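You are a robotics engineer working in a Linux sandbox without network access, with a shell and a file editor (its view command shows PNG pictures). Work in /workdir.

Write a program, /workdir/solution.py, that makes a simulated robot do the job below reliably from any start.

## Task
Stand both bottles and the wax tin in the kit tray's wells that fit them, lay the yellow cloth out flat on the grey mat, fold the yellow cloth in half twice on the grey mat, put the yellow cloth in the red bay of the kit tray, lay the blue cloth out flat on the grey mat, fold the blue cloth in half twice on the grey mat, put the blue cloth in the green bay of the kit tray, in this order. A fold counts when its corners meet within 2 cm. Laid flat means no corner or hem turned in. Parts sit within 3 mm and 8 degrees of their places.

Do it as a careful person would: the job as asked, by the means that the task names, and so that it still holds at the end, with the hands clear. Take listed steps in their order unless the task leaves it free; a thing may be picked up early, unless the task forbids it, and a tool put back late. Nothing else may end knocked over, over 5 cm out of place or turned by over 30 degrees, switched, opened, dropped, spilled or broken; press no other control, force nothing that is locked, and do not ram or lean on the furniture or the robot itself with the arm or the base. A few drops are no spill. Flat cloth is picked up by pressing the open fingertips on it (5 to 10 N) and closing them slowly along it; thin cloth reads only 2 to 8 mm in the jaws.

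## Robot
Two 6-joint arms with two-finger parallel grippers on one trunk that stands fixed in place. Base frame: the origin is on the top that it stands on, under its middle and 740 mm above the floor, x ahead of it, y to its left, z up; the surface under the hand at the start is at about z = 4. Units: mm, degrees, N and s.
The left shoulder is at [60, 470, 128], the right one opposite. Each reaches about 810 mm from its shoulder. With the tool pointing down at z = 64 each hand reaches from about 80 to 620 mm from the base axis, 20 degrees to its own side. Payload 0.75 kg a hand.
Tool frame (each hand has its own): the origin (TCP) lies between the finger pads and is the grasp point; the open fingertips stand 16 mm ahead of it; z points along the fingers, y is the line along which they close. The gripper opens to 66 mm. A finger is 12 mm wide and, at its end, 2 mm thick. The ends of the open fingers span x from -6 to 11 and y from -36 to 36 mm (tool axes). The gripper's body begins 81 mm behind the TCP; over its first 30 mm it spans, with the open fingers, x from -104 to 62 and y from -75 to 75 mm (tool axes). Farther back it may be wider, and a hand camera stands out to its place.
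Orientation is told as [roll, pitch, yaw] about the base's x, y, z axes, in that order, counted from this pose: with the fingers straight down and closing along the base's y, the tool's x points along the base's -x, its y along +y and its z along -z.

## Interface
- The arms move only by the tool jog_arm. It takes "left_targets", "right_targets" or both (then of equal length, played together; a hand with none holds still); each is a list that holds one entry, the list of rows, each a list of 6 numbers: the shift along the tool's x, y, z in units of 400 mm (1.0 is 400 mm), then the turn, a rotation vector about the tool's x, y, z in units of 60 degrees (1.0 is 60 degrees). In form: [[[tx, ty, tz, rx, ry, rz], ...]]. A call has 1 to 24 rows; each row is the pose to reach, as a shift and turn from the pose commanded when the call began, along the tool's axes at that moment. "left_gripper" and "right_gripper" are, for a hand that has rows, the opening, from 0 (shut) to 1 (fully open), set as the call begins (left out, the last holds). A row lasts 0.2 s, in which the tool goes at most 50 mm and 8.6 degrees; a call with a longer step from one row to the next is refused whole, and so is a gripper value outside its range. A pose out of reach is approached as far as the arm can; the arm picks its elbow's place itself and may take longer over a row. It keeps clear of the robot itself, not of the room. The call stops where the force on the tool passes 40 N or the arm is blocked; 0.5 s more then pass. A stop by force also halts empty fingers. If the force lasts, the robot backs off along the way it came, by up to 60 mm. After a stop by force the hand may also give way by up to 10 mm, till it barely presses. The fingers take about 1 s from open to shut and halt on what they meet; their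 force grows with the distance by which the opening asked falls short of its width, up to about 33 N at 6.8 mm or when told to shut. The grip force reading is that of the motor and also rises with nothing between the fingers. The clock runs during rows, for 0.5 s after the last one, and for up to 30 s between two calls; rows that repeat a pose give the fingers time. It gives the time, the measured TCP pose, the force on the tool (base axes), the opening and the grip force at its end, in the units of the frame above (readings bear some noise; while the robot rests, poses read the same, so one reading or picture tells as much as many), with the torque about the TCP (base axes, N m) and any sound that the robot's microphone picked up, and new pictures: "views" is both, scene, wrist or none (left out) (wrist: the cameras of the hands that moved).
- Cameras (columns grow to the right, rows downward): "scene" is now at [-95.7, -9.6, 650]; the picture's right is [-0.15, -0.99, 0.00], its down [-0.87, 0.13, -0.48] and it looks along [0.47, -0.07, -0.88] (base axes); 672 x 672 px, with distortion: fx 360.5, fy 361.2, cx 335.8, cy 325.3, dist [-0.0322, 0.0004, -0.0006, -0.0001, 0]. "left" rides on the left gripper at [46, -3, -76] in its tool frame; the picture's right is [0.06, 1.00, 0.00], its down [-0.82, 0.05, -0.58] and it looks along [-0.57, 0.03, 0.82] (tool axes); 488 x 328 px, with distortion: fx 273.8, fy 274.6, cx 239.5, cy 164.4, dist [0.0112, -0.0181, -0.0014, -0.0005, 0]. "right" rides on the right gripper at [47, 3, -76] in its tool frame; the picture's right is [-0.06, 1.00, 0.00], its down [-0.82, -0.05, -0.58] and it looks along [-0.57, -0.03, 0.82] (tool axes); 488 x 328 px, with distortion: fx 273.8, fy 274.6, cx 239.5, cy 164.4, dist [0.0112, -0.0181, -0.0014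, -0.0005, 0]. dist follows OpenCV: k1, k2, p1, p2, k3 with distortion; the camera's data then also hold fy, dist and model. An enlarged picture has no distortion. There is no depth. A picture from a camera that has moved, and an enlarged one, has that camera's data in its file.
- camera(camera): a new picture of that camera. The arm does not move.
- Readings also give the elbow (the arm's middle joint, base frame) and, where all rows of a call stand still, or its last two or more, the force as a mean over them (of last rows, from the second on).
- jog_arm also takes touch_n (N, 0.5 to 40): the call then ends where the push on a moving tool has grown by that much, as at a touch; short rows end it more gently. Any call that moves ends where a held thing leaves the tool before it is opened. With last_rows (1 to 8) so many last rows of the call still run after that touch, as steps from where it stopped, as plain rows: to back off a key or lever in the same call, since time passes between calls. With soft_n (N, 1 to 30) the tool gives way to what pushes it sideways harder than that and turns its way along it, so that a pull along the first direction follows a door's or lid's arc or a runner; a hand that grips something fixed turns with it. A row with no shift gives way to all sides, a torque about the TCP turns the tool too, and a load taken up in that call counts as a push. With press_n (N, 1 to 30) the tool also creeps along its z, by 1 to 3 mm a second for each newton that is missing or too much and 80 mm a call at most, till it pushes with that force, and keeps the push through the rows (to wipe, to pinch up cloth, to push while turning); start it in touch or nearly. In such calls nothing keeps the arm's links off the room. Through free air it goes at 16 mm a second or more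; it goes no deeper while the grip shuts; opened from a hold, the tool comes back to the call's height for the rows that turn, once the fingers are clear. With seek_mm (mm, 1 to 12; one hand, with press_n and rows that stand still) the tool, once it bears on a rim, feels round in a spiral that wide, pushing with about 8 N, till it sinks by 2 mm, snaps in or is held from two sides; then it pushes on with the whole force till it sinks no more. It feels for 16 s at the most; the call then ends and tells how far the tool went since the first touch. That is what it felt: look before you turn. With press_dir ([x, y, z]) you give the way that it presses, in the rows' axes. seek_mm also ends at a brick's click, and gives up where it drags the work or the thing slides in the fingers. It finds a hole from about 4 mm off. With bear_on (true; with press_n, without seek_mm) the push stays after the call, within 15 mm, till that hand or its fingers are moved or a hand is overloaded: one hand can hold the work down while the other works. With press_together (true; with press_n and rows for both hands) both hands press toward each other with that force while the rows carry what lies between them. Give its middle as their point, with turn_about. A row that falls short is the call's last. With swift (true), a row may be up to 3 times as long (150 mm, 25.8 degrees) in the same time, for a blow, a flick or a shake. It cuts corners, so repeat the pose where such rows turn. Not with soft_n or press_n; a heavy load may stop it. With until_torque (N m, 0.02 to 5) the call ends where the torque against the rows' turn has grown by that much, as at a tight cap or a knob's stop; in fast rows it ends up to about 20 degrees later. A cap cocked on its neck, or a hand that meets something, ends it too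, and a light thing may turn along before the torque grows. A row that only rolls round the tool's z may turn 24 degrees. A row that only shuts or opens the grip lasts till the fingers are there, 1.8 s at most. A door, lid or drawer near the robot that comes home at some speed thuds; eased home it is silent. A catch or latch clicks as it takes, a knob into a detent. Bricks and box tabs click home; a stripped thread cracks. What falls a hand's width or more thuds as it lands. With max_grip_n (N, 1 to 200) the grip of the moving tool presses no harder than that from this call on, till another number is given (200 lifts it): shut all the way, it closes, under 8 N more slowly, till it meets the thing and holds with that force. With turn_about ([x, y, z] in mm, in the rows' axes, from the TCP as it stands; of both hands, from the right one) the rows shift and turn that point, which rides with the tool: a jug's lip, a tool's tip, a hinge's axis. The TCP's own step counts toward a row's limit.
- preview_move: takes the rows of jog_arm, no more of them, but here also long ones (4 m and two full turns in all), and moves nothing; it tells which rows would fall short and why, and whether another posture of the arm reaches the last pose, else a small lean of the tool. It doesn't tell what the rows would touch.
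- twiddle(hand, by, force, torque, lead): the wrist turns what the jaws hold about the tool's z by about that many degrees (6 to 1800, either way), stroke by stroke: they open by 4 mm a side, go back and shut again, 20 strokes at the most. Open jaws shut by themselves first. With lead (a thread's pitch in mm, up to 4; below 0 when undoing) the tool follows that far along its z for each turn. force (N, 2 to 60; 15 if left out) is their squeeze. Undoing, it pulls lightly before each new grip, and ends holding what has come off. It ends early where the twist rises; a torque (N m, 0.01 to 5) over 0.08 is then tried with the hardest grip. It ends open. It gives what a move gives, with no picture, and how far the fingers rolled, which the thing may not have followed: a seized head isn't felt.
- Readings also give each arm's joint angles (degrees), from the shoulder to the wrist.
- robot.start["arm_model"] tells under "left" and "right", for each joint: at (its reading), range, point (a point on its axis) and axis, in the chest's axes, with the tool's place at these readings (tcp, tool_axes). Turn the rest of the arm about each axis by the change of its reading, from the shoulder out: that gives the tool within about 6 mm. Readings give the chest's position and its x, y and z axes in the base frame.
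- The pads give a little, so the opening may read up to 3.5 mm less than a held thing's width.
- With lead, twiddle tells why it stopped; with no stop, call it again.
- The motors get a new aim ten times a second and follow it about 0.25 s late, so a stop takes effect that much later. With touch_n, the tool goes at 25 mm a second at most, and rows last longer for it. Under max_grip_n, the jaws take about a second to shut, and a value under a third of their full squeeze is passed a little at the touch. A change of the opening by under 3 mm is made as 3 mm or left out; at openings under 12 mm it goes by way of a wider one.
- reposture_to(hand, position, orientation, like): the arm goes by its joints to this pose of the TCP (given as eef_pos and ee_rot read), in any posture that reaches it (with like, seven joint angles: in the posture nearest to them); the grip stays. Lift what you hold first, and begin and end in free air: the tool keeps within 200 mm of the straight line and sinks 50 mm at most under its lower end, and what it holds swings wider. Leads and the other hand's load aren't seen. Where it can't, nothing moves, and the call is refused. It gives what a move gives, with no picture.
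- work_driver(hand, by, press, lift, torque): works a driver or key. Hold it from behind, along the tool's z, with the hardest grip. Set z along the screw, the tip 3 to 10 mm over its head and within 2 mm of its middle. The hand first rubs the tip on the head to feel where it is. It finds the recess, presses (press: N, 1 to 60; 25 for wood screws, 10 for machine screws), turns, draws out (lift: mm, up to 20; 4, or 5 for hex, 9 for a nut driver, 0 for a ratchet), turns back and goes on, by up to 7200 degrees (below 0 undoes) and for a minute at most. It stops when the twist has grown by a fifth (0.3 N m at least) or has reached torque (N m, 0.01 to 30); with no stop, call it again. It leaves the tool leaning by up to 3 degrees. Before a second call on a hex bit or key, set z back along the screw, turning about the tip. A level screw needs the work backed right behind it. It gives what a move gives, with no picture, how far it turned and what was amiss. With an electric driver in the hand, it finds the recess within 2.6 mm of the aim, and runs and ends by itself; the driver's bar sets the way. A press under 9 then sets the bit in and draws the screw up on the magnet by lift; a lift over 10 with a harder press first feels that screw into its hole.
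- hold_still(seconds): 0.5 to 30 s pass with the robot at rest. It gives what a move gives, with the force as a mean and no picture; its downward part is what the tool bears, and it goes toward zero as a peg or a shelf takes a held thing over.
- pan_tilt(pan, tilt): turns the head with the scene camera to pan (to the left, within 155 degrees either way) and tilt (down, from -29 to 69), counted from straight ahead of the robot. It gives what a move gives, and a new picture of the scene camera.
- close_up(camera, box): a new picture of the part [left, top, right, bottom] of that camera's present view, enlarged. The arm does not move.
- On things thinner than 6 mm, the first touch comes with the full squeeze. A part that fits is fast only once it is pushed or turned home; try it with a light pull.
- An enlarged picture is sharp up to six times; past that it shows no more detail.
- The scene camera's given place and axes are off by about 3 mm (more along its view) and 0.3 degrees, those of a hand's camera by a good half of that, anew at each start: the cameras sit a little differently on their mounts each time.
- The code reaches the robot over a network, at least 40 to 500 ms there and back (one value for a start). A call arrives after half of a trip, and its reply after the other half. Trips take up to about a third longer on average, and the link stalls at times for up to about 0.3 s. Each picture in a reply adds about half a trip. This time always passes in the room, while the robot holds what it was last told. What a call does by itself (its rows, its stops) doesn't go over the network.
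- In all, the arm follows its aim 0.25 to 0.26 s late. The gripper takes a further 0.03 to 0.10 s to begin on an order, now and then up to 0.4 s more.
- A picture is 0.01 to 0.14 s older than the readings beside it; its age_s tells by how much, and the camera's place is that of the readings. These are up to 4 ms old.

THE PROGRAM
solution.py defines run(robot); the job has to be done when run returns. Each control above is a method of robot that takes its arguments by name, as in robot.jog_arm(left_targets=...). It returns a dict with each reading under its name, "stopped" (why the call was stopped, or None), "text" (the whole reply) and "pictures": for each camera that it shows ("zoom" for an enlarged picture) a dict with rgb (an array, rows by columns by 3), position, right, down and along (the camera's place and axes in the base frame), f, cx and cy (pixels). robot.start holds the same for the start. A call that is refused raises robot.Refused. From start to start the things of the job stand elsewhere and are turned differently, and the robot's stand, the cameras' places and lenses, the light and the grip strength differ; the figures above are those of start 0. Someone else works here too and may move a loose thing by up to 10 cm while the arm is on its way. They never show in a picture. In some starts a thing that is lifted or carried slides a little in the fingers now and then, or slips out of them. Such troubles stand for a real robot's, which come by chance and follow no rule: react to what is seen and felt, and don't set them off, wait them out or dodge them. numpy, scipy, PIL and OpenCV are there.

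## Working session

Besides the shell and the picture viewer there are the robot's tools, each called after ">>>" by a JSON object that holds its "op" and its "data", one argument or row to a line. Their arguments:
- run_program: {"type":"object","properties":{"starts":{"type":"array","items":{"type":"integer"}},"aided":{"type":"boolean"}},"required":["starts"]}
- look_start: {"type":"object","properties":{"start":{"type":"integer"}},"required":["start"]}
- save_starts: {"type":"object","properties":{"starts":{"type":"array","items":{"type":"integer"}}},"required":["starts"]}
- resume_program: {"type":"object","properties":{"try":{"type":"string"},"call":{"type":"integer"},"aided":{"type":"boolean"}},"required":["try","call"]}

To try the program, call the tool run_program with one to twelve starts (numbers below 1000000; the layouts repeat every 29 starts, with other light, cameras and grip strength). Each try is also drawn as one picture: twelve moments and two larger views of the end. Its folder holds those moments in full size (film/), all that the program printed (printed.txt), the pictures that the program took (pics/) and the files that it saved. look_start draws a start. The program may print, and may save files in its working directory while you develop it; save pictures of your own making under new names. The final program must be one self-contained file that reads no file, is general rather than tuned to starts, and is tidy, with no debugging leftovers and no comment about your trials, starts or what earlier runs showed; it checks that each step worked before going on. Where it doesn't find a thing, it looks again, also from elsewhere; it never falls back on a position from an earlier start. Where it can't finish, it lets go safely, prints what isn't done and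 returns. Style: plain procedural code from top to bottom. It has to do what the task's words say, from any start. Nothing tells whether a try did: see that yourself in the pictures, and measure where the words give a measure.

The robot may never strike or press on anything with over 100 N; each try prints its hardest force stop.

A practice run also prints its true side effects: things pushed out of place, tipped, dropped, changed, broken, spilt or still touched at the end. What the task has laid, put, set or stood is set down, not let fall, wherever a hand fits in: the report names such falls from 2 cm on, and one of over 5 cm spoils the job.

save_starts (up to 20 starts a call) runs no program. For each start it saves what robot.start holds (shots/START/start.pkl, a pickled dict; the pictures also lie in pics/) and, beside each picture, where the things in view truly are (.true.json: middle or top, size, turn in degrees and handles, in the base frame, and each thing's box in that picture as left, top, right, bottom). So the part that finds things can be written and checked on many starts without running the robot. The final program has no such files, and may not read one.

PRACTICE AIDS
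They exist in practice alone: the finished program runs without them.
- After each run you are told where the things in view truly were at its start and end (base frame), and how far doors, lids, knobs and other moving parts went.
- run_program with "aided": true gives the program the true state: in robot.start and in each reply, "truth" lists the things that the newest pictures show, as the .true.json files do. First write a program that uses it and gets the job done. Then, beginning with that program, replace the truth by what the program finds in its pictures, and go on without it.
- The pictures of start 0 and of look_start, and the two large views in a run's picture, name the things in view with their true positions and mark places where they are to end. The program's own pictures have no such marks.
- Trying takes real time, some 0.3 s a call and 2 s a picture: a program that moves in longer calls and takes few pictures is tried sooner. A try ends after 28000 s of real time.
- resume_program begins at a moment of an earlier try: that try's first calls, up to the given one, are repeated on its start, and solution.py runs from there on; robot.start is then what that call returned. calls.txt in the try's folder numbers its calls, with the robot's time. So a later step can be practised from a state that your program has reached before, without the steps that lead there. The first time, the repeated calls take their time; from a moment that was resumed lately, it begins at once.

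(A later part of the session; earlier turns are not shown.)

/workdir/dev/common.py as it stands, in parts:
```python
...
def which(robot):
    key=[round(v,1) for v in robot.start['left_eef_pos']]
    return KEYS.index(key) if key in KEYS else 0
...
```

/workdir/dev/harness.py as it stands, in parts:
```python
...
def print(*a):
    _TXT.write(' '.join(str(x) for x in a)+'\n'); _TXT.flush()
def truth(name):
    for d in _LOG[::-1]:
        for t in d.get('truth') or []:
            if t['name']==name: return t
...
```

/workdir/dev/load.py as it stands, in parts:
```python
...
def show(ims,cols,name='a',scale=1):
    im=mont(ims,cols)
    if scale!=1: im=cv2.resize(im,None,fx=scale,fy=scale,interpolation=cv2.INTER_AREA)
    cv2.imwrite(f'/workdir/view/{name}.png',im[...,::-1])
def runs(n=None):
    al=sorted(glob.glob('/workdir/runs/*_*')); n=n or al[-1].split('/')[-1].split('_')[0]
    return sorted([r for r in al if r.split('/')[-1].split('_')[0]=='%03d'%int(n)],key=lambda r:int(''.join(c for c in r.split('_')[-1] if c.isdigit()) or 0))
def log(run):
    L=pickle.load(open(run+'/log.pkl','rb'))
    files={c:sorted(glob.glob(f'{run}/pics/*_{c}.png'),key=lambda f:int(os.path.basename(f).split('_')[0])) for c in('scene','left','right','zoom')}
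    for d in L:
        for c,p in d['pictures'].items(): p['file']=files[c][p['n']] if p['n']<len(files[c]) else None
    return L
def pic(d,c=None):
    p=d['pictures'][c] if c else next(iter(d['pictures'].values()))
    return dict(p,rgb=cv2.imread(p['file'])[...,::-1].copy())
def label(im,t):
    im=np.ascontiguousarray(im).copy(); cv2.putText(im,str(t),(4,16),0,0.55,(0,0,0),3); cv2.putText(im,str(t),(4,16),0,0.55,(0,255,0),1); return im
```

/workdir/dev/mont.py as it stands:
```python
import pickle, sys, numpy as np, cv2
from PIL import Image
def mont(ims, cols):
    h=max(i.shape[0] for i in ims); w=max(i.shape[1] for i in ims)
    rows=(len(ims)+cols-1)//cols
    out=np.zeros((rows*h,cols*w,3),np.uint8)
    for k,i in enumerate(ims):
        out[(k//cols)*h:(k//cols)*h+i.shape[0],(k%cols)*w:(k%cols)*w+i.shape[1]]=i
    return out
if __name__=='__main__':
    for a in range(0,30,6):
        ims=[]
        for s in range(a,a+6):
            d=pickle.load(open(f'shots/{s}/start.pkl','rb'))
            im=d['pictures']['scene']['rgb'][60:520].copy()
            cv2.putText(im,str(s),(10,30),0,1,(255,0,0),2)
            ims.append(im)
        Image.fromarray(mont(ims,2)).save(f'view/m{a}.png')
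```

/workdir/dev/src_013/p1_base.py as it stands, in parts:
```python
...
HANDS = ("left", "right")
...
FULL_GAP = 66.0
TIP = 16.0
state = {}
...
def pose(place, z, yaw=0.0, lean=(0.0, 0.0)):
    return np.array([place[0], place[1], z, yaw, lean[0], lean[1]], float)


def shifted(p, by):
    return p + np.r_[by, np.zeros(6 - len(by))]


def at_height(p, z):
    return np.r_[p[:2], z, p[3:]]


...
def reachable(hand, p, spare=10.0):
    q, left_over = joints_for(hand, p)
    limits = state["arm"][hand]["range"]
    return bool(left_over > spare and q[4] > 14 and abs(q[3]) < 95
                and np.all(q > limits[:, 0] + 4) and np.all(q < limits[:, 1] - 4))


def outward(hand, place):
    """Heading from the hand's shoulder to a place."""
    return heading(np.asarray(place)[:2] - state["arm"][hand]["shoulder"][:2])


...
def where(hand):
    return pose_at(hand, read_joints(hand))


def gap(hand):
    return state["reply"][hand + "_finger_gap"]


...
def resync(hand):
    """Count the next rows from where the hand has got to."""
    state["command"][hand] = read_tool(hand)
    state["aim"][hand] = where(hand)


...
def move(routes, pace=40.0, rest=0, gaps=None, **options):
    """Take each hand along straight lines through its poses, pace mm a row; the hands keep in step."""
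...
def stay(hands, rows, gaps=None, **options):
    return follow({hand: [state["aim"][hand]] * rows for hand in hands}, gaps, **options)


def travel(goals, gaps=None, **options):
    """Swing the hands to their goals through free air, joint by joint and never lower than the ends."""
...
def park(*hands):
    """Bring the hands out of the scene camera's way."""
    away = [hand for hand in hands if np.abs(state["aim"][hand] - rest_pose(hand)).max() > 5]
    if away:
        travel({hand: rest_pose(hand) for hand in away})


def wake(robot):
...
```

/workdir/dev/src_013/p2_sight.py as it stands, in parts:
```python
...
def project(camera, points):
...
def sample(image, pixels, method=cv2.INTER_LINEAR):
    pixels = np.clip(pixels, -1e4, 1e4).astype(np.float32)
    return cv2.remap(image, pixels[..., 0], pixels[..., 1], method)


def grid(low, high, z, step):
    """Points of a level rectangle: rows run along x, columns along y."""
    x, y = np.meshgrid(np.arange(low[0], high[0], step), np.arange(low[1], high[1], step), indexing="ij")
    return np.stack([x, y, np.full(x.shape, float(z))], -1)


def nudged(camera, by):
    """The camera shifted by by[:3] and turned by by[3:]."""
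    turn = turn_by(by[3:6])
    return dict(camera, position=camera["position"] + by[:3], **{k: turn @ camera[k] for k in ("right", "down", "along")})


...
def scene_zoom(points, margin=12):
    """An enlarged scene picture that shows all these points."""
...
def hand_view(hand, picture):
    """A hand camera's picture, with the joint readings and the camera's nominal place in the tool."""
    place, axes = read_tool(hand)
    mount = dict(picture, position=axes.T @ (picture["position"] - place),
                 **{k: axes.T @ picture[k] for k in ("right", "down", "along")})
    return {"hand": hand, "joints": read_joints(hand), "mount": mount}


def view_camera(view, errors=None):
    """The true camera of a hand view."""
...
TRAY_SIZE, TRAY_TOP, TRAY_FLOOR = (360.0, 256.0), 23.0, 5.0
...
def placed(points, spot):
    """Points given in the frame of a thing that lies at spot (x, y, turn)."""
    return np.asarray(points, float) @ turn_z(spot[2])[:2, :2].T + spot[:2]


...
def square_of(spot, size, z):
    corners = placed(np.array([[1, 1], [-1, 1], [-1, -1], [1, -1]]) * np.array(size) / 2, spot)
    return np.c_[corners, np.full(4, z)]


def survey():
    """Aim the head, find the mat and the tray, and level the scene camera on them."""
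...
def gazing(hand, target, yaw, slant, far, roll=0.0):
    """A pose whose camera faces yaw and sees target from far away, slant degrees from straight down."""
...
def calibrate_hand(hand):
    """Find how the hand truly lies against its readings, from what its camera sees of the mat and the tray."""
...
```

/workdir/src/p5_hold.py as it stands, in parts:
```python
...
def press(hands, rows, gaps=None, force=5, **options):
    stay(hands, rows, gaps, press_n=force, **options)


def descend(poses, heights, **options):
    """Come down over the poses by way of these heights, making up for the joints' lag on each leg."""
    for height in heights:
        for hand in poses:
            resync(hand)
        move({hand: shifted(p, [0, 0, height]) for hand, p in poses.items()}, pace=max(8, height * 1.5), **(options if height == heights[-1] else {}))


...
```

```bash
cd /workdir; cat dev/src_013/p7_fold.py; echo ------; sed -n '/def set_down/,$p' dev/src_013/p5_hold.py; echo ------; cat dev/common.py dev/keys.py dev/resume.py dev/harness.py dev/build.sh; echo -----; cat dev/e9.py
```

```text
# ---------------------------------------------------------------- folding and stowing a cloth

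def fold_across(colour, shape):
    """Lay the far corners on the near ones, with both hands."""
    corners = corner_tips(shape)
    tips, goals = {"left": corners[3], "right": corners[2]}, {"left": corners[0], "right": corners[1]}
    turns = {hand: -90 * SIDE[hand] for hand in HANDS}
    _, poses = pair_pinch(tips, NEAT_BITE, turns)
    if not pinch(poses, sum(NEAT_BITE)):
        let_go(HANDS)
        return False
    starts = {hand: tips[hand]["place"] + NEAT_BITE[0] * tips[hand]["inward"] for hand in HANDS}
    ends = {hand: goals[hand]["place"] + NEAT_BITE[0] * goals[hand]["inward"] for hand in HANDS}
    high = 0.42 * distance(starts["left"], ends["left"])

    def arc(share):
        along, up = (1 - np.cos(np.pi * share)) / 2, np.sin(np.pi * share)
        return holding_poses({hand: np.r_[starts[hand] + along * (ends[hand] - starts[hand]), MAT_TOP + high * up] for hand in HANDS},
                             {hand: poses[hand][3] + along * turns[hand] for hand in HANDS})

    through(*[arc(share) for share in (0.12, 0.25, 0.37, 0.5)], pace=15)
    camera = scene_zoom(np.insert(shape["corners"], 2, 0, 1))
    tell(colour + " cloth")
    downs = {hand: laying_pose(hand, np.r_[ends[hand], MAT_TOP + 7], poses[hand][3] + turns[hand], goals[hand]["inward"], OPTION["slant"])
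             for hand in HANDS}
    through(arc(0.63), arc(0.75), {hand: shifted(p, [0, 0, 20]) for hand, p in downs.items()}, pace=15)
    set_down(downs, {hand: goals[hand]["inward"] for hand in HANDS})
    return True


def fold_along(colour, shape):
    """Lay the right end of the folded cloth on its left end."""
    near_left, near_right, far_right, far_left = shape["corners"]
    share, (depth, outside) = OPTION["share"], OPTION["bite"]
    start, end = near_right + share * (far_right - near_right), near_left + share * (far_left - near_left)
    way = unit(end - start)
    p = pinch_pose("right", start + way * (depth - outside) / 2, heading(way) - 90)
    if not pinch({"right": p}, depth + outside):
        let_go(["right"])
        return False
    start, end = start + depth * way, end - depth * way
    high = 0.42 * distance(start, end)
    arc = [holding_pose("right", np.r_[start + (1 - np.cos(np.pi * share)) / 2 * (end - start), MAT_TOP + high * np.sin(np.pi * share)], p[3])
           for share in (0.12, 0.25, 0.37, 0.5, 0.63, 0.75)]
    down = laying_pose("right", np.r_[end, MAT_TOP + 9], p[3], -way, 0)
    move({"right": arc[:4]}, pace=15)
    scene_zoom(np.insert(shape["corners"], 2, 0, 1))
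    tell(colour + " cloth")
    move({"right": arc[4:] + [shifted(down, [0, 0, 20])]}, pace=15)
    set_down({"right": down}, {"right": -way})
    return True
------
def set_down(poses, inwards):
    """Bring the held edges down to their poses, open the jaws a little and draw them off outwards."""
    descend(poses, (8, 0), views=OPTION.get("views"))
    stay(poses, 2, dict.fromkeys(poses, 14), views=OPTION.get("views"))
    move({hand: [shifted(state["aim"][hand], np.r_[-far * inwards[hand], up]) for far, up in ((24, 12), (30, 80))] for hand in poses}, pace=15)


def pull_taut():
    """Draw the hands apart until the cloth between them is taut. Returns how far apart the fingertips then are."""
    for hand in ("left", "right", "left"):
        before = where(hand)
        apart = axes_of(state["aim"][hand]).T @ [0, SIDE[hand], 0]
        stay([hand], 14, press_n=2, press_dir=apart.round(4).tolist())
        if distance(before, where(hand)) < 25:
            break
    return distance(*[tip_of(where(hand)) for hand in HANDS])
------
def setup(robot):
    if robot.start['time']>0:
        key=min(RESUME,key=lambda k:abs(k[0]-robot.start['time'])+abs(k[1]-robot.start['left_eef_pos'][0]))
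        state.update(RESUME[key],robot=robot,reply=robot.start); state['resumed']={k:state[k] for k in('mount','scene')}
        for h in HANDS: resync(h)
        print('   RESUMED',state['case'],key,robot.start['time']); return
    wake(robot); park(*HANDS); survey()
    for h in HANDS[::-1]: calibrate_hand(h)
    state['shift']=np.r_[state['mat'][:2]-truth('grey mat')['top'][:2],0]
def which(robot):
    key=[round(v,1) for v in robot.start['left_eef_pos']]
    return KEYS.index(key) if key in KEYS else 0
def own(colour): return np.array(truth(colour+' cloth')['own_corners'])+state['shift']
KEYS=[[347.8, 53.5, 211.3], [346.4, 64.4, 211.3], [343.7, 75.5, 211.2], [347.6, 57.9, 211.0], [344.8, 71.9, 211.5], [341.5, 86.9, 211.5], [338.0, 98.7, 211.7], [350.3, 39.3, 210.7], [276.6, 81.3, 274.7], [344.7, 72.7, 211.5], [349.5, 44.7, 211.5], [343.6, 76.1, 235.1], [343.2, 80.1, 211.8], [339.6, 95.1, 257.7], [342.3, 85.5, 211.0], [342.8, 78.4, 211.7], [338.8, 99.3, 254.4], [338.4, 96.8, 212.0], [288.9, 5.4, 211.2], [339.9, 93.2, 211.7], [340.8, 89.8, 211.7], [335.4, 108.7, 212.0], [350.1, 43.6, 211.3], [281.3, 61.4, 266.7], [288.4, 0.8, 211.1], [341.8, 86.4, 212.1], [341.4, 87.4, 211.6], [287.6, 15.2, 211.0], [346.5, 64.1, 211.3], [347.7, 55.8, 210.9], [341.3, 89.1, 211.9], [343.9, 74.8, 211.1], [346.3, 67.0, 211.9], [342.3, 82.0, 211.4], [341.7, 85.6, 211.9], [336.4, 105.7, 254.9], [352.1, 27.9, 211.0], [336.5, 104.1, 251.3], [346.5, 65.1, 211.6], [339.0, 95.9, 211.9]]
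RESUME={}


# ======== dev harness
import pickle as _pk, time as _tm, builtins as _bi, traceback as _tb, sys as _sys
np.set_printoptions(linewidth=200,suppress=True,precision=1)
_LOG=[]; _TXT=open('log.txt','w'); _PICS={}
def print(*a):
    _TXT.write(' '.join(str(x) for x in a)+'\n'); _TXT.flush()
def truth(name):
    for d in _LOG[::-1]:
        for t in d.get('truth') or []:
            if t['name']==name: return t
def _keep(r,what,args):
    d={k:v for k,v in r.items() if k not in('pictures','text')}
    d['pictures']={}
    for c,p in (r.get('pictures') or {}).items():
        d['pictures'][c]={k:v for k,v in p.items() if k!='rgb'}; d['pictures'][c]['n']=_PICS.get(c,0); _PICS[c]=_PICS.get(c,0)+1
    d['what']=what; d['args']=args; d['wall']=_tm.time()
    d['stack']=[f.name for f in _tb.extract_stack() if f.filename.endswith('solution.py')][2:-2]
    d['state']=_pk.dumps({k:v for k,v in state.items() if k not in('robot','reply','scene','mount')})
    _LOG.append(d); return d
class _Spy:
    def __init__(s,r): s.r=r; s.start=r.start; s.Refused=r.Refused; _keep(r.start,'start',{})
    def __getattr__(s,name):
        def call(**kw):
            t=_tm.time(); r=getattr(s.r,name)(**kw); d=_keep(r,name,kw)
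            line=f"#{len(_LOG)-1} {'>'.join(x for x in d['stack'][-5:] if x not in('follow',))} {name if name!='jog_arm' else ''} t={r.get('time')} w={_tm.time()-t:.0f}"
            line+=''.join(f" {c}:{p['n']}" for c,p in d['pictures'].items())
            if name=='jog_arm':
                old=state['reply']; state['reply']=r
                for h in HANDS:
                    if h+'_targets' in kw: line+=f" |{h[0]} n{len(kw[h+'_targets'][0])} {where(h)} F{r[h+'_ft_force']} g{r[h+'_finger_gap']}/{r[h+'_gripper_force']}"
                state['reply']=old
                if r['stopped']: line+=' STOP '+r['stopped'][:90]
            print(line)
            return r
        return call
def tell(*names):
    for n in names:
        t=truth(n)
        if t: print('   TRUTH',n,t.get('own_corners',t.get('centre')),t.get('lies_open'),t.get('top_z',t.get('tilt')))
_inner=run
def run(robot):
    try: _inner(_Spy(robot))
    except Exception:
        print(_tb.format_exc()); _bi.print(_tb.format_exc()[-300:])
    finally: _pk.dump(_LOG,open('log.pkl','wb'))
def report(colour,shape):
    t=truth(colour+' cloth'); c=np.array(t['own_corners']) if t else np.zeros((4,3))
    D=sorted(round(float(np.linalg.norm(c[i]-c[j]))) for i in range(4) for j in range(i))
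    print('   SEEN',colour,'area %.2f'%(shape['area']/CLOTH_SIZE[colour]**2),'sides',shape['sides'].round(),'miss',shape['missing'].round(),'rag %.0f'%shape['ragged'],'| open',t and t['lies_open'],'z',c[:,2],'D',D)
#!/bin/bash
# build.sh [experiment]  -> solution.py with harness
cd /workdir
if [ -n "$1" ]; then cat $(ls src/p*.py | grep -v p9_) "$@" dev/harness.py > solution.py; else cat src/p*.py dev/harness.py > solution.py; fi
python3 -m py_compile solution.py && rm -rf __pycache__; date
python3 dev/check.py
-----
def pat(hand,tip,kind,miss):
    c,d=tip['place'],tip['inward']
    ways=[pinch_pose(hand,c+d*8,heading(d)+a) for a in (90,-90)]; ways=[p for p in ways if p is not None]
    if not ways: return
    p=min(ways,key=lambda p:abs(p[3]-outward(hand,c)))
    if kind=='out':
        a=shifted(p,np.r_[d*(miss*2+22),12])
        travel({hand:shifted(a,[0,0,60])},{hand:0}); descend({hand:a},(20,0))
        move({hand:[shifted(p,np.r_[d*12,5]),shifted(p,np.r_[-d*5,3])]},pace=7); press([hand],1,force=3,views='wrist')
    else:
        a=shifted(p,d*(miss-2))
        travel({hand:shifted(a,[0,0,60])},{hand:0}); descend({hand:a},(25,10,0)); press([hand],2,force=2)
        move({hand:shifted(state['aim'][hand],d*(miss*1.6+8))},pace=6,press_n=2,views='wrist')
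    rise([hand])
def layers(colour,top,place,d):
    c=own(colour); i=[j for j in range(4) if distance(c[j],place)<125]
    t=[j for j in i if j in top]; b=[j for j in i if j not in top]
    return (c[t[0]],c[b[0]]) if t and b else (np.zeros(3),np.zeros(3))
def trial(colour,shape,top,v):
    nl,nr,fr,fl=shape['corners']; d=unit(nr+fr-nl-fl); D={'left':d,'right':-d}
    E={'left':edge_at(shape,nl+0.42*(fl-nl),d),'right':edge_at(shape,nr+0.42*(fr-nr),-d)}
    before={h:layers(colour,top,E[h],D[h]) for h in HANDS}
    scoop(E,D,*v); at={h:where(h) for h in HANDS}; g={h:gap(h) for h in HANDS}
    move({h:shifted(at[h],np.r_[22*D[h],70]) for h in HANDS},pace=14,views='wrist')
    scene_zoom(np.insert(shape['corners'],2,0,1))
    for h in HANDS:
        t,b=layers(colour,top,E[h],D[h]); t0,b0=before[h]
        print('   TRIAL',colour,*v,h,'over %.0f'%((b0-t0)[:2]@D[h]),'z0 %.0f %.0f'%(t0[2],b0[2]),'went %.0f'%((at[h]-state['pressed'][h])[:2]@D[h]),'at %.0f'%((tip_of(at[h])[:2]-E[h])@D[h]),'gap',g[h],gap(h),'z %.0f %.0f'%(t[2],b[2]),'BOTH' if min(t[2],b[2])>20 else 'TOP' if t[2]>20 else 'NONE')
    downs={h:holding_pose(h,np.r_[tip_of(at[h])[:2],MAT_TOP+7],at[h][3]) for h in HANDS}
    move({h:shifted(downs[h],[0,0,18]) for h in HANDS},pace=14); set_down(downs,D)
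def run(robot):
    setup(robot); k=which(robot); colour=('yellow','yellow','blue')[k%3]
    OPTION.update(views='wrist',skew=0,lift=k//3%2,scoop=(6,24,'staged')); print('   CASE',k,colour,OPTION)
    shape=spread(colour,6)
    if not nearly_flat(shape,CLOTH_SIZE[colour]): return
    for i in range(4):
        for kind in ('out','in','out'):
            tip=corner_tips(shape)[i]; c=own(colour); j=np.argmin([distance(p,tip['place']) for p in c]); miss=shape['missing'][i]
            if miss<10 and (kind=='in' or c[j,2]<12): break
            pat(('left','right','right','left')[i],tip,kind,miss)
            new=see_cloth(colour); c2=own(colour)
            print('   PAT',kind,'corner',i,j,'z',c[j,2],c2[j,2],'miss %.0f %.0f'%(miss,new['missing'][i]),'off %.0f %.0f'%(distance(c[j],shape['corners'][i]),distance(c2[j],new['corners'][i])),'moved',np.linalg.norm(new['corners']-shape['corners'],axis=1).round(),'rag %.0f'%new['ragged'])
            shape=new
    top=list(np.argsort(-own(colour)[:,0])[:2])
    for _ in range(3):
        if fold_across(colour,shape): break
        shape=see_cloth(colour)
    else: return
    V=[(6,24,'staged'),(0,24,'follow'),(12,24,'follow'),(6,34,'staged'),(20,24,'staged'),(6,34,'plain'),(12,34,'follow'),(12,24,'staged')]
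    for n in range(4):
        shape=see_cloth(colour,3)
        trial(colour,shape,top,V[(k+2*n+n//2*(k//2%2))%8])
    shape=see_cloth(colour,3)
    if not fold_along(colour,shape): return
    shape=see_cloth(colour,5)
    felt=(RED,GREEN)[k//3%2]
    stow(colour,shape,felt); park(*HANDS)
    scene_zoom(square_of(np.r_[placed(BAYS[felt],state['tray']),0],BAY_SIZE,5)); c=own(colour)
    print('   STOWED',c.tolist(),max(np.linalg.norm(a-b) for a in c for b in c),truth(colour+' cloth')['lies_open'])
```

```bash
cd /workdir; cat dev/s.py dev/f.py dev/g.sh dev/pin.py; ls runs; ls runs/016* | head -30; cat shots/0/*scene.true.json | head -120
```

```text
import sys; sys.path.insert(0,'/workdir/dev')
from tips import *
# s.py run cols size until [starts]: see_cloth zooms up to the first call under function `until`
n,cols,S,until=sys.argv[1],int(sys.argv[2]),int(sys.argv[3]),sys.argv[4]; starts=sys.argv[5:]
frm=None
if ':' in until: frm,until=until.split(':')
ims=[]
for r in runs(n):
    s=r.split('start')[-1]
    if starts and s not in starts: continue
    L=log(r); row=[]; last=''; on=not frm
    for i,d in enumerate(L):
        if frm in d['stack']: on=True
        if until in d['stack'] and on: break
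        if d['what']=='jog_arm' and 'see_cloth' not in d['stack']: last=([x for x in d['stack'] if x not in('spread','run','do_cloth','fold','finish')] or [''])[0][:9]
        if on and 'zoom' in d['pictures'] and 'survey' not in d['stack'] and ('see_cloth' in d['stack'] or not d['stack'] or os.environ.get('ALL')):
            cam,st=cam_of(d); state.update(st); shift=st.get('shift',np.zeros(3))
            c=max(('yellow','blue'),key=lambda c:cloth_mask(cam,c,np.array([[0,-700,0],[745,-700,0],[745,560,0],[0,560,0.]]))[168:504,168:504].sum())
            sh=cloth_shape(cam,c,5.5,free_table()) if 'spread' in d['stack'] else None
            im=draw(cam,sh,true_of(L,i,c+' cloth'),shift,5.5)
            row.append(label(cv2.resize(im,(S,S),interpolation=cv2.INTER_AREA),f'{s} #{i} {last}'))
    if row: ims+=row+([row[0]*0]*(-len(row)%cols) if not os.environ.get('PACK') else [])
show(ims,cols)
import sys; sys.path.insert(0,'/workdir/dev')
from load import *
# f.py run start stackname cols: all zoom + wrist crops from the first call under that function on
n,starts,name,cols=sys.argv[1],sys.argv[2].split(','),sys.argv[3],int(sys.argv[4]); kinds=sys.argv[5] if len(sys.argv)>5 else 'zoom,left,right'; most=int(sys.argv[6]) if len(sys.argv)>6 else 99
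ims=[]; S=int(sys.argv[7]) if len(sys.argv)>7 else 280
for s in starts:
    r=[r for r in runs(n) if r.split('start')[-1]==s][0]; L=log(r); row=[]; on=False
    for i,d in enumerate(L):
        on=on or name in d['stack'] or name==str(i)
        for c in d['pictures']:
            if on and c in kinds.split(','):
                im=pic(d,c)['rgb']; im=im if c in('zoom','scene') else im[0:260,110:370]
                row.append(label(cv2.resize(im,(S,S),interpolation=cv2.INTER_AREA),f'{s} {c[0]} #{i}'))
    row=row[:most]
    if row: ims+=row+[row[0]*0]*(-len(row)%cols)
show(ims,cols)
#!/bin/bash
# g.sh run pattern
for r in $(ls -d /workdir/runs/$1_* | sort -V); do echo "== ${r##*_}"; grep -E "$2" $r/log.txt | sed 's/^ *//; s/\. / /g; s/\.\]/]/g; s/  */ /g; s/\[ /[/g' | cut -c1-${3:-170}; done
from tips import *
for n in sys.argv[1:]:
  for r in runs(n):
    L=log(r)
    for i,d in enumerate(L):
        if d['what']=='jog_arm' and 'pinch' in d['stack'] and 'press' in d['stack'] and d['pictures'] and any(d['args'].get(h+'_gripper')==0 for h in HANDS):
            st=pickle.loads(d['state']); state.update(st); shift=st.get('shift',np.r_[st['mat'][:2]-true_of(L,i,'grey mat')['top'][:2],0])
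            for h in d['pictures']:
                state['reply']=d; p=where(h); state['reply']=L[i-1]; p0=where(h); w=gap(h)
                best=min(((np.linalg.norm(np.array(c)+shift-tip_of(p)),col,j) for col in('yellow','blue') for j,c in enumerate(true_of(L,i,col+' cloth')['own_corners'])))
                if best[0]>45: continue
                _,col,j=best; c=np.array(true_of(L,i,col+' cloth')['own_corners'][j])+shift
                k=max(k for k in range(i) if 'zoom' in L[k]['pictures']); t0=true_of(L,k,col+' cloth'); c0=np.array(t0['own_corners'][j])+shift
                inw=unit(axes_of(p0)[:2,1]); inw*=np.sign(inw@(np.array(t0['centre'][:2])-c0[:2])); side=np.array([-inw[1],inw[0]])
                loc=axes_of(p).T@(c-tip_of(p))
                k2=[k for k in range(i,len(L)) if 'zoom' in L[k]['pictures'] and 'see_cloth' in L[k]['stack']][:1]
                c2=true_of(L,k2[0],col+' cloth')['own_corners'][j] if k2 else [0,0,0]
                print(n,r.split('start')[-1],i,[x for x in d['stack'] if x not in('spread','run')][0][:6],col[0],'j',j%2,'w %.0f'%w,'z0 %.0f'%c0[2],'depth %.0f'%((tip_of(p0)-c0)[:2]@inw+w/2),'side %.0f'%((tip_of(p0)-c0)[:2]@side),'lean %.0f'%np.linalg.norm(p0[4:]),'went %.0f'%((p-p0)[:2]@inw),'gap',d[h+'_finger_gap'],'up %.0f x %.0f y %.0f'%(-loc[2],loc[0],loc[1]*np.sign(axes_of(p)[:2,1]@inw)),'then z %.0f'%c2[2])
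002_start1
004_start0
005_start0
006_start0
007_start1
007_start2
007_start3
007_start4
007_start6
007_start7
008_start1
008_start2
008_start3
008_start4
008_start6
008_start7
009_start1
009_start3
009_start4
009_start5
009_start6
009_start7
010_start1
010_start8
011_start0
011_start1
011_start2
011_start3
011_start4
011_start5
012_start0
012_start1
012_start2
012_start3
012_start4
012_start5
012_start6
012_start7
013_start10
013_start11
013_start12
013_start13
013_start14
013_start15
013_start16
013_start17
013_start8
013_start9
014_start10
015_start11
016_start0
016_start1
016_start10
016_start11
016_start2
016_start3
016_start4
016_start5
016_start6
016_start7
016_start8
016_start9
runs/016_start0:
calls.txt
film
film.png
log.pkl
log.txt
pics
printed.txt
solution.py

runs/016_start1:
calls.txt
film
film.png
log.pkl
log.txt
pics
printed.txt
solution.py

runs/016_start10:
calls.txt
film
film.png
log.pkl
log.txt
pics
printed.txt
solution.py
cat: 'shots/0/*scene.true.json': No such file or directory
```

View /workdir/start0/pics/000_scene.png

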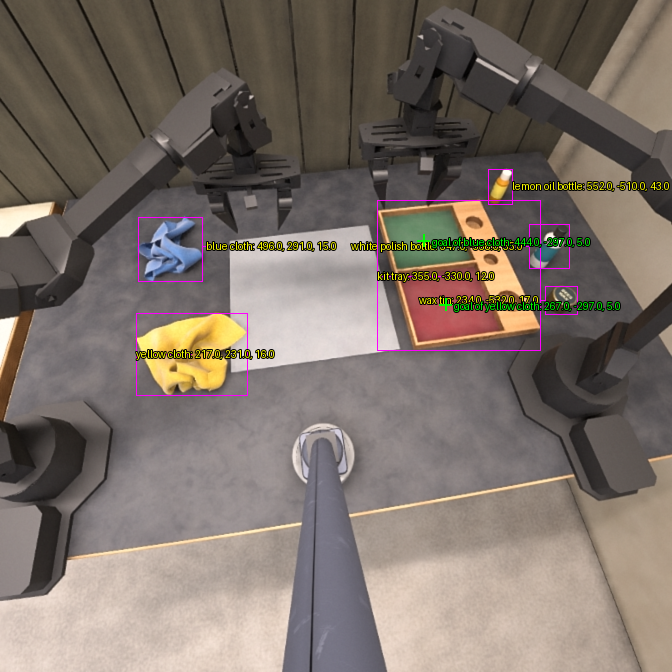

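```bash
cd /workdir; ls shots/0 shots/0/pics; python3 -c "
import json,glob
f=glob.glob('shots/0/**/*scene*.true.json',recursive=True)[0]
for t in json.load(open(f)) if isinstance(json.load(open(f)),list) else json.load(open(f)).items(): print(t)
"; cat dev/load.py dev/tips.py
```

```text
shots/0:
pics
start.pkl

shots/0/pics:
000_left.json
000_left.png
000_left.true.json
000_right.json
000_right.png
000_right.true.json
000_scene.json
000_scene.png
000_scene.true.json
('time_s', 0.0)
('things', [{'name': 'white polish bottle', 'centre': [347.0, -538.0, 55.0], 'size': [38.0, 38.0, 110.0], 'yaw': 105.0, 'tilt': 0, 'foot_top_z': [0.0, 110.0], 'box': [529, 224, 569, 268]}, {'name': 'lemon oil bottle', 'centre': [552.0, -510.0, 43.0], 'size': [29.0, 29.0, 85.0], 'yaw': 119.0, 'tilt': 0, 'foot_top_z': [0.0, 85.0], 'box': [488, 169, 512, 204]}, {'name': 'wax tin', 'centre': [234.0, -532.0, 17.0], 'size': [50.0, 50.0, 34.0], 'yaw': -158.0, 'tilt': 0, 'foot_top_z': [0.0, 34.0], 'box': [545, 286, 577, 314]}, {'name': 'yellow cloth', 'centre': [217.0, 231.0, 16.0], 'corners': [[313.0, 177.0, 8.0], [281.0, 345.0, 5.0], [153.0, 266.0, 2.0], [260.0, 122.0, 7.0]], 'top_z': 56.0, 'own_corners': [[189.0, 257.0, 2.0], [171.0, 189.0, 36.0], [260.0, 122.0, 7.0], [281.0, 345.0, 5.0]], 'lies_open': 0.4, 'box': [136, 313, 247, 395]}, {'name': 'grey mat', 'top': [345.0, -10.0, 4.0], 'size': [330.0, 330.0], 'yaw': -90.0}, {'name': 'red bay of the kit tray', 'top': [267.0, -297.0, 5.0], 'size': [177.0, 171.0], 'yaw': -90.0}, {'name': 'blue cloth', 'centre': [496.0, 291.0, 15.0], 'corners': [[597.0, 255.0, 1.0], [593.0, 308.0, 1.0], [426.0, 336.0, 2.0], [467.0, 216.0, 8.0]], 'top_z': 48.0, 'own_corners': [[422.0, 325.0, 1.0], [485.0, 272.0, 1.0], [597.0, 255.0, 1.0], [527.0, 289.0, 33.0]], 'lies_open':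 0.23, 'box': [138, 217, 202, 281]}, {'name': 'green bay of the kit tray', 'top': [444.0, -297.0, 5.0], 'size': [177.0, 171.0], 'yaw': -90.0}, {'name': 'kit tray', 'centre': [355.0, -330.0, 12.0], 'size': [256.0, 360.0, 23.0], 'yaw': -90.0, 'tilt': 0, 'foot_top_z': [0.0, 23.0], 'box': [377, 200, 540, 350]}])
import pickle,glob,os,sys,numpy as np,cv2
np.set_printoptions(linewidth=200,suppress=True,precision=2)
def src(*names):
    return ''.join(open(f).read() for f in sorted(glob.glob('/workdir/src/p*.py')) if not names or os.path.basename(f)[:2] in names)
from mont import mont
def show(ims,cols,name='a',scale=1):
    im=mont(ims,cols)
    if scale!=1: im=cv2.resize(im,None,fx=scale,fy=scale,interpolation=cv2.INTER_AREA)
    cv2.imwrite(f'/workdir/view/{name}.png',im[...,::-1])
def runs(n=None):
    al=sorted(glob.glob('/workdir/runs/*_*')); n=n or al[-1].split('/')[-1].split('_')[0]
    return sorted([r for r in al if r.split('/')[-1].split('_')[0]=='%03d'%int(n)],key=lambda r:int(''.join(c for c in r.split('_')[-1] if c.isdigit()) or 0))
def log(run):
    L=pickle.load(open(run+'/log.pkl','rb'))
    files={c:sorted(glob.glob(f'{run}/pics/*_{c}.png'),key=lambda f:int(os.path.basename(f).split('_')[0])) for c in('scene','left','right','zoom')}
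    for d in L:
        for c,p in d['pictures'].items(): p['file']=files[c][p['n']] if p['n']<len(files[c]) else None
    return L
def pic(d,c=None):
    p=d['pictures'][c] if c else next(iter(d['pictures'].values()))
    return dict(p,rgb=cv2.imread(p['file'])[...,::-1].copy())
def label(im,t):
    im=np.ascontiguousarray(im).copy(); cv2.putText(im,str(t),(4,16),0,0.55,(0,0,0),3); cv2.putText(im,str(t),(4,16),0,0.55,(0,255,0),1); return im
import sys; sys.path.insert(0,'/workdir/dev')
from load import *
exec(src())
def cam_of(d):
    st=pickle.loads(d['state']); return nudged(pic(d),st['scene error']),st
def true_of(L,i,name):
    for d in L[i::-1]:
        for t in d.get('truth') or []:
            if t['name']==name: return t
def draw(cam,sh,t,shift,z=3):
    im=cam['rgb'].copy()
    px=lambda p:tuple(int(v) for v in project(cam,np.r_[p[:2],z if len(p)<3 else p[2]]))
    if t:
        for k,c in enumerate(t['own_corners']): cv2.circle(im,px(np.array(c)+shift),5,(255,0,255),-1)
    if sh:
        for tp in sh['tips']:
            cv2.line(im,px(tp['place']),px(tp['place']-12*tp['inward']),(255,0,0),2); q=px(tp['place']-22*tp['inward'])
            cv2.putText(im,'%d'%(100*tp['clean']),(q[0]-12,q[1]+8),0,0.8,(0,0,0),4);cv2.putText(im,'%d'%(100*tp['clean']),(q[0]-12,q[1]+8),0,0.8,(255,255,255),2)
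    return im
if __name__=='__main__':
    ims=[]
    for n in (9,10):
      for r in runs(n):
        L=log(r)
        zs=[i for i,d in enumerate(L) if 'zoom' in d['pictures']][2:]
        for i in zs[:1]+zs[-1:]:
            cam,st=cam_of(L[i]); shift=np.r_[st['mat'][:2]-true_of(L,i,'grey mat')['top'][:2],0]
            col=max(('yellow','blue'),key=lambda c:cloth_mask(cam,c).sum())
            sh=cloth_shape(cam,col,3); ims.append(label(draw(cam,sh,true_of(L,i,col+' cloth'),shift),f'{r[-8:]} {i} {sh["area"]:.0f}'))
    show(ims[:15],5,scale=0.5)
    print(np.array(L[0]['arm_model']['left']['range']))
```

```bash
cd /workdir; cat > dev/t11.py <<'E'
import sys; sys.path.insert(0,'/workdir/dev')
from load import *
import json
for s in range(29):
    T={t['name']:t for t in json.load(open(f'shots/{s}/pics/000_scene.true.json'))['things']}
    for c in ('right','left'):
        for t in json.load(open(f'shots/{s}/pics/000_{c}.true.json'))['things']: T.setdefault(t['name'],t)
    print(s,*[ (n[:5],[int(v) for v in T[n]['centre'][:2]]) if n in T else n[:5]+' --' for n in('white polish bottle','lemon oil bottle','wax tin','kit tray')],T['kit tray']['yaw'])
E
python3 dev/t11.py
cat > dev/t12.py <<'E'
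from tips import *
r=runs(16)[0]; L=log(r); ims=[]
for i,d in enumerate(L[:40]):
    for c in d['pictures']:
        if c=='right' and i>0: ims.append(label(pic(d,c)['rgb'],i))
show(ims[:6],3)
E
python3 dev/t12.py
```

```text
0 ('white', [347, -538]) ('lemon', [552, -510]) ('wax t', [234, -532]) ('kit t', [355, -330]) -90.0
1 ('white', [180, -535]) ('lemon', [386, -569]) ('wax t', [266, -517]) ('kit t', [405, -330]) -90.0
2 ('white', [421, -581]) ('lemon', [308, -534]) ('wax t', [533, -538]) ('kit t', [405, -330]) -90.0
3 ('white', [267, -634]) ('lemon', [460, -589]) ('wax t', [583, -597]) ('kit t', [405, -380]) -90.0
4 ('white', [380, -519]) ('lemon', [202, -551]) ('wax t', [645, -528]) ('kit t', [405, -330]) -90.0Traceback (most recent call last):
  File "/workdir/dev/t11.py", line 8, in <module>
    print(s,*[ (n[:5],[int(v) for v in T[n]['centre'][:2]]) if n in T else n[:5]+' --' for n in('white polish bottle','lemon oil bottle','wax tin','kit tray')],T['kit tray']['yaw'])
                                                                                                                                                                ~^^^^^^^^^^^^
KeyError: 'kit tray'
```

View /workdir/view/a.png

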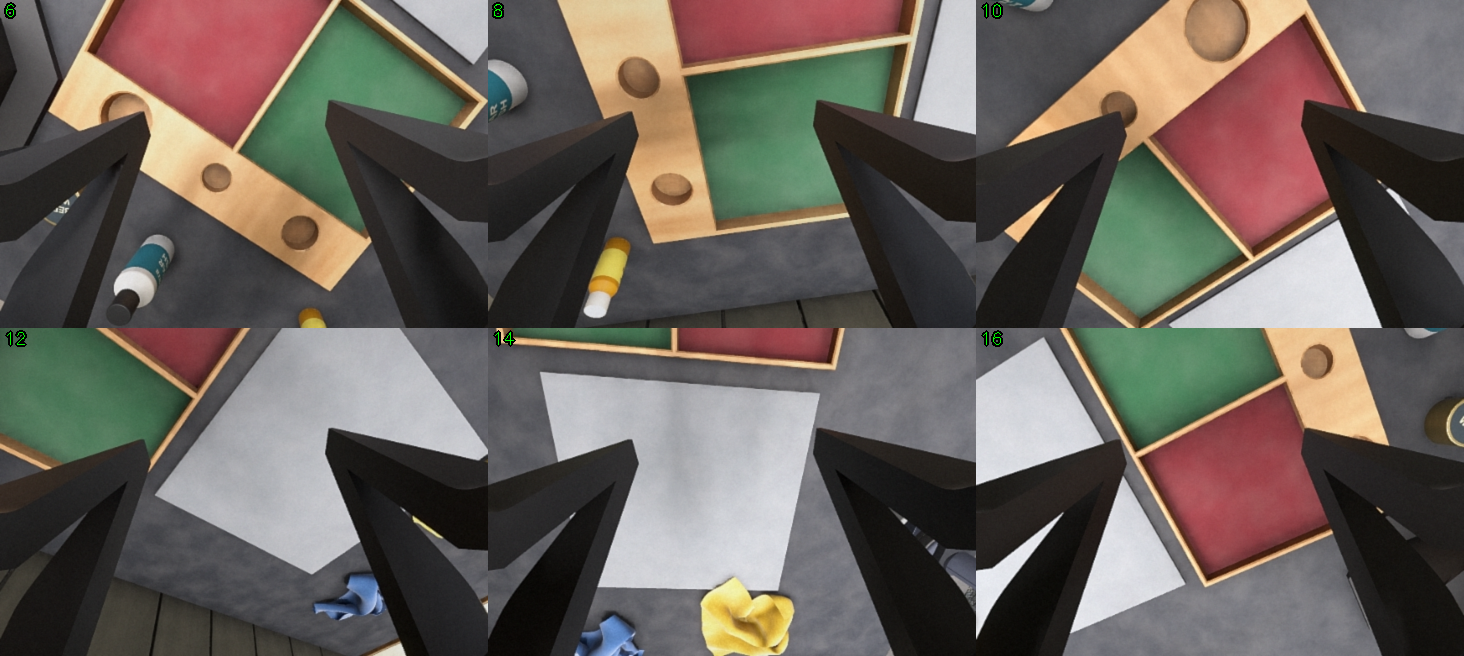

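```bash
cd /workdir; cat > dev/t11.py <<'E'
import sys; sys.path.insert(0,'/workdir/dev')
from load import *
import json
for s in range(29):
    T={t['name']:t for t in json.load(open(f'shots/{s}/pics/000_scene.true.json'))['things']}
    for c in ('right','left'):
        for t in json.load(open(f'shots/{s}/pics/000_{c}.true.json'))['things']: T.setdefault(t['name'],t)
    print(s,*[ (n[:5],*[int(v) for v in T[n]['centre'][:2]]) if n in T else n[:5]+' --' for n in('white polish bottle','lemon oil bottle','wax tin','kit tray')])
E
python3 dev/t11.py | tr -d "'(),"
cat > dev/t12.py <<'E'
from tips import *
ims=[]
for r in runs(16)+runs(13)[4:]:
    L=log(r); i=[i for i,d in enumerate(L) if 'zoom' in d['pictures']][1]
    st=pickle.loads(L[40]['state']); cam=nudged(pic(L[i]),st['scene error'])
    g=grid((-185,-135),(185,-45),23,0.5); g[...,:2]=placed(g[...,:2],st['tray'])
    ims.append(label(sample(cam['rgb'],project(cam,g)).transpose(1,0,2),r[-7:]))
show(ims[:18],3,scale=0.6)
E
python3 dev/t12.py
```

```text
0 white 347 -538 lemon 552 -510 wax t 234 -532 kit t 355 -330
1 white 180 -535 lemon 386 -569 wax t 266 -517 kit t 405 -330
2 white 421 -581 lemon 308 -534 wax t 533 -538 kit t 405 -330
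3 white 267 -634 lemon 460 -589 wax t 583 -597 kit t 405 -380
4 white 380 -519 lemon 202 -551 wax t 645 -528 kit t 405 -330
5 white 129 -585 lemon 321 -529 wax t 471 -537 kit t --
6 white 371 -511 lemon 472 -568 wax t 204 -515 kit t 405 -330
7 white 375 -566 lemon 516 -588 wax t 211 -581 kit t 355 -380
8 white 208 -515 lemon 462 -502 wax t 396 -630 kit t 405 -330
9 white 350 -628 lemon 600 -546 wax t 421 -558 kit t --
10 white 352 -521 lemon 366 -592 wax t 572 -540 kit t 405 -330
11 white 486 -515 lemon 530 -587 wax t 355 -547 kit t 405 -330
12 white 405 -539 lemon 279 -538 wax t 188 -621 kit t 405 -330
13 white 220 -589 lemon 290 -532 wax t 329 -600 kit t 405 -330
14 white 304 -510 lemon 645 -479 wax t 391 -517 kit t --
15 white 236 -507 lemon 401 -556 wax t 533 -612 kit t 405 -330
16 white 330 -574 lemon 612 -540 wax t 439 -522 kit t --
17 white 212 -498 lemon 401 -567 wax t 512 -588 kit t 405 -330
18 white 183 -629 lemon 346 -612 wax t 273 -608 kit t 355 -380
19 white 460 -548 lemon 241 -519 wax t 304 -610 kit t 405 -330
20 white 473 -546 lemon 273 -523 wax t 291 -631 kit t 405 -330
21 white 574 -512 lemon 305 -588 wax t 431 -608 kit t --
22 white 226 -611 lemon 460 -612 wax t 330 -631 kit t 355 -380
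23 white 337 -605 lemon 207 -578 wax t 423 -527 kit t 405 -330
24 white 291 -633 lemon 462 -565 wax t 80 -635 kit t --
25 white 336 -599 lemon 230 -556 wax t 470 -550 kit t 405 -330
26 white 251 -604 lemon 423 -511 wax t 237 -514 kit t 405 -330
27 white 187 -591 lemon 583 -598 wax t 306 -616 kit t 405 -380
28 white 399 -593 lemon 642 -429 wax t 546 -571 kit t --
```

View /workdir/view/a.png

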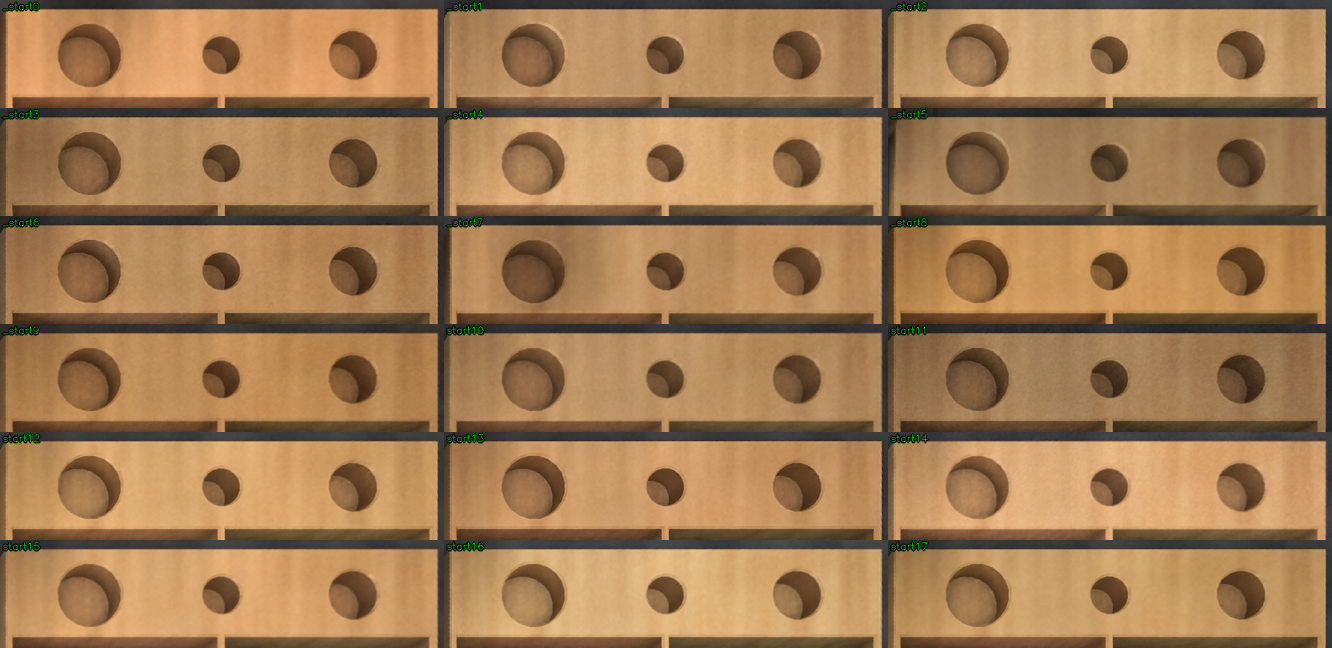

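```bash
cd /workdir; cat > dev/e10.py <<'E'
ITEMS={"white polish bottle":dict(r=19,h=110,grip=62,well=(110,-89)),"lemon oil bottle":dict(r=14.5,h=85,grip=50,well=(0,-89)),"wax tin":dict(r=25,h=34,grip=36,well=(-110,-89))}
H='right'
def look(target,yaw,slant,far):
    for more in (0,10,20,-10,30):
        for less in (0,40,80):
            p=gazing(H,np.r_[target,30],yaw,slant+more,far-less)
            if reachable(H,p,15) and p[2]>170:
                travel({H:p},{H:FULL_GAP}); stay([H],1,views='wrist'); return
    print('   NOLOOK',target)
def zoom(points):
    cam=view_camera(hand_view(H,state['reply']['pictures'][H])); px=project(cam,points)
    c=(px.min(0)+px.max(0))/2; s=np.clip(np.ptp(px,axis=0).max()+30,90,320); a=np.clip(c-s/2,0,[487-s,327-s])
    state['robot'].close_up(camera=H,box=[int(v) for v in np.r_[a,a+s]])
def at(name): return np.array(truth(name)['centre'])+state['shift']
def say(tag,name):
    t=truth(name); print('   ITEM',tag,name[:5],at(name),'tilt',t['tilt'],'z',t['foot_top_z'],'hand',where(H),'gap',gap(H),'tray',truth('kit tray')['centre'],truth('kit tray')['yaw'])
def run(robot):
    wake(robot); park(*HANDS); survey(); calibrate_hand(H); k=which(robot)
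    state['shift']=np.r_[state['tray'][:2]-truth('kit tray')['centre'][:2],0]
    for target,slant,far in (((600,-480),35,400),((430,-570),20,400),((260,-580),10,380),((110,-620),5,350)):
        look(target,outward(H,target),slant,far)
    for name,it in ITEMS.items():
        c=at(name); say('seen',name)
        look(c[:2],outward(H,c),40 if k%2 else 20,260); c=at(name); zoom([c+[a*it['r'],b*it['r'],z*it['h']/2] for a in(-1,1) for b in(-1,1) for z in(-1,1)])
        yaw=outward(H,c); grab=pose(c,it['grip'],yaw); up=it['h']+TIP+22
        travel({H:at_height(grab,max(up,150))},{H:FULL_GAP}); resync(H); move({H:at_height(grab,up)},rest=1,views='wrist'); say('hover',name)
        grab=pose(at(name),it['grip'],yaw)
        descend({H:grab},(it['h']-it['grip']+TIP+8,14,0),views='wrist'); say('down',name)
        stay([H],1,{H:0}); stay([H],1,views='wrist'); say('shut',name)
        held=where(H); resync(H)
        move({H:shifted(held,[0,0,45])},pace=20,views='wrist'); say('lift',name)
        well=placed(it['well'],state['tray']); put=pose(well,held[2]+TRAY_TOP,outward(H,well))
        why=move({H:shifted(put,[0,0,24])},pace=25); print('   WHY',why)
        descend({H:put},(13,5),views='wrist'); say('over',name); print('   OFF',where(H)-put)
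        zoom([[*(well+[a*it['r'],b*it['r']]),25] for a in(-1.2,1.2) for b in(-1.2,1.2)])
        resync(H); why=move({H:shifted(put,[0,0,-8])},pace=4,views='wrist'); say('in',name); print('   WHY',why,where(H)-put,state['reply'][H+'_ft_force'])
        if where(H)[2]>put[2]-4:
            stay([H],3,press_n=8,seek_mm=5,views='wrist'); print('   SEEK',state['reply']['text'][-400:]); say('seek',name)
        press([H],7,views='wrist'); say('pressed',name); print('   DEPTH',where(H)-put,state['reply'][H+'_ft_force'])
        stay([H],2,{H:min(2*it['r']+14,66)}); move({H:at_height(state['aim'][H],up+10)},pace=20,views='wrist'); say('free',name)
        move({H:at_height(state['aim'][H],170)})
    look(placed((0,-89),state['tray']),0,20,330)
    park(H); scene_zoom(square_of(state['tray'],TRAY_SIZE,0))
E
dev/build.sh dev/keys.py dev/resume.py dev/common.py dev/e10.py
```

```text
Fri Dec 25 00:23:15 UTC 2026
undefined: set()
```

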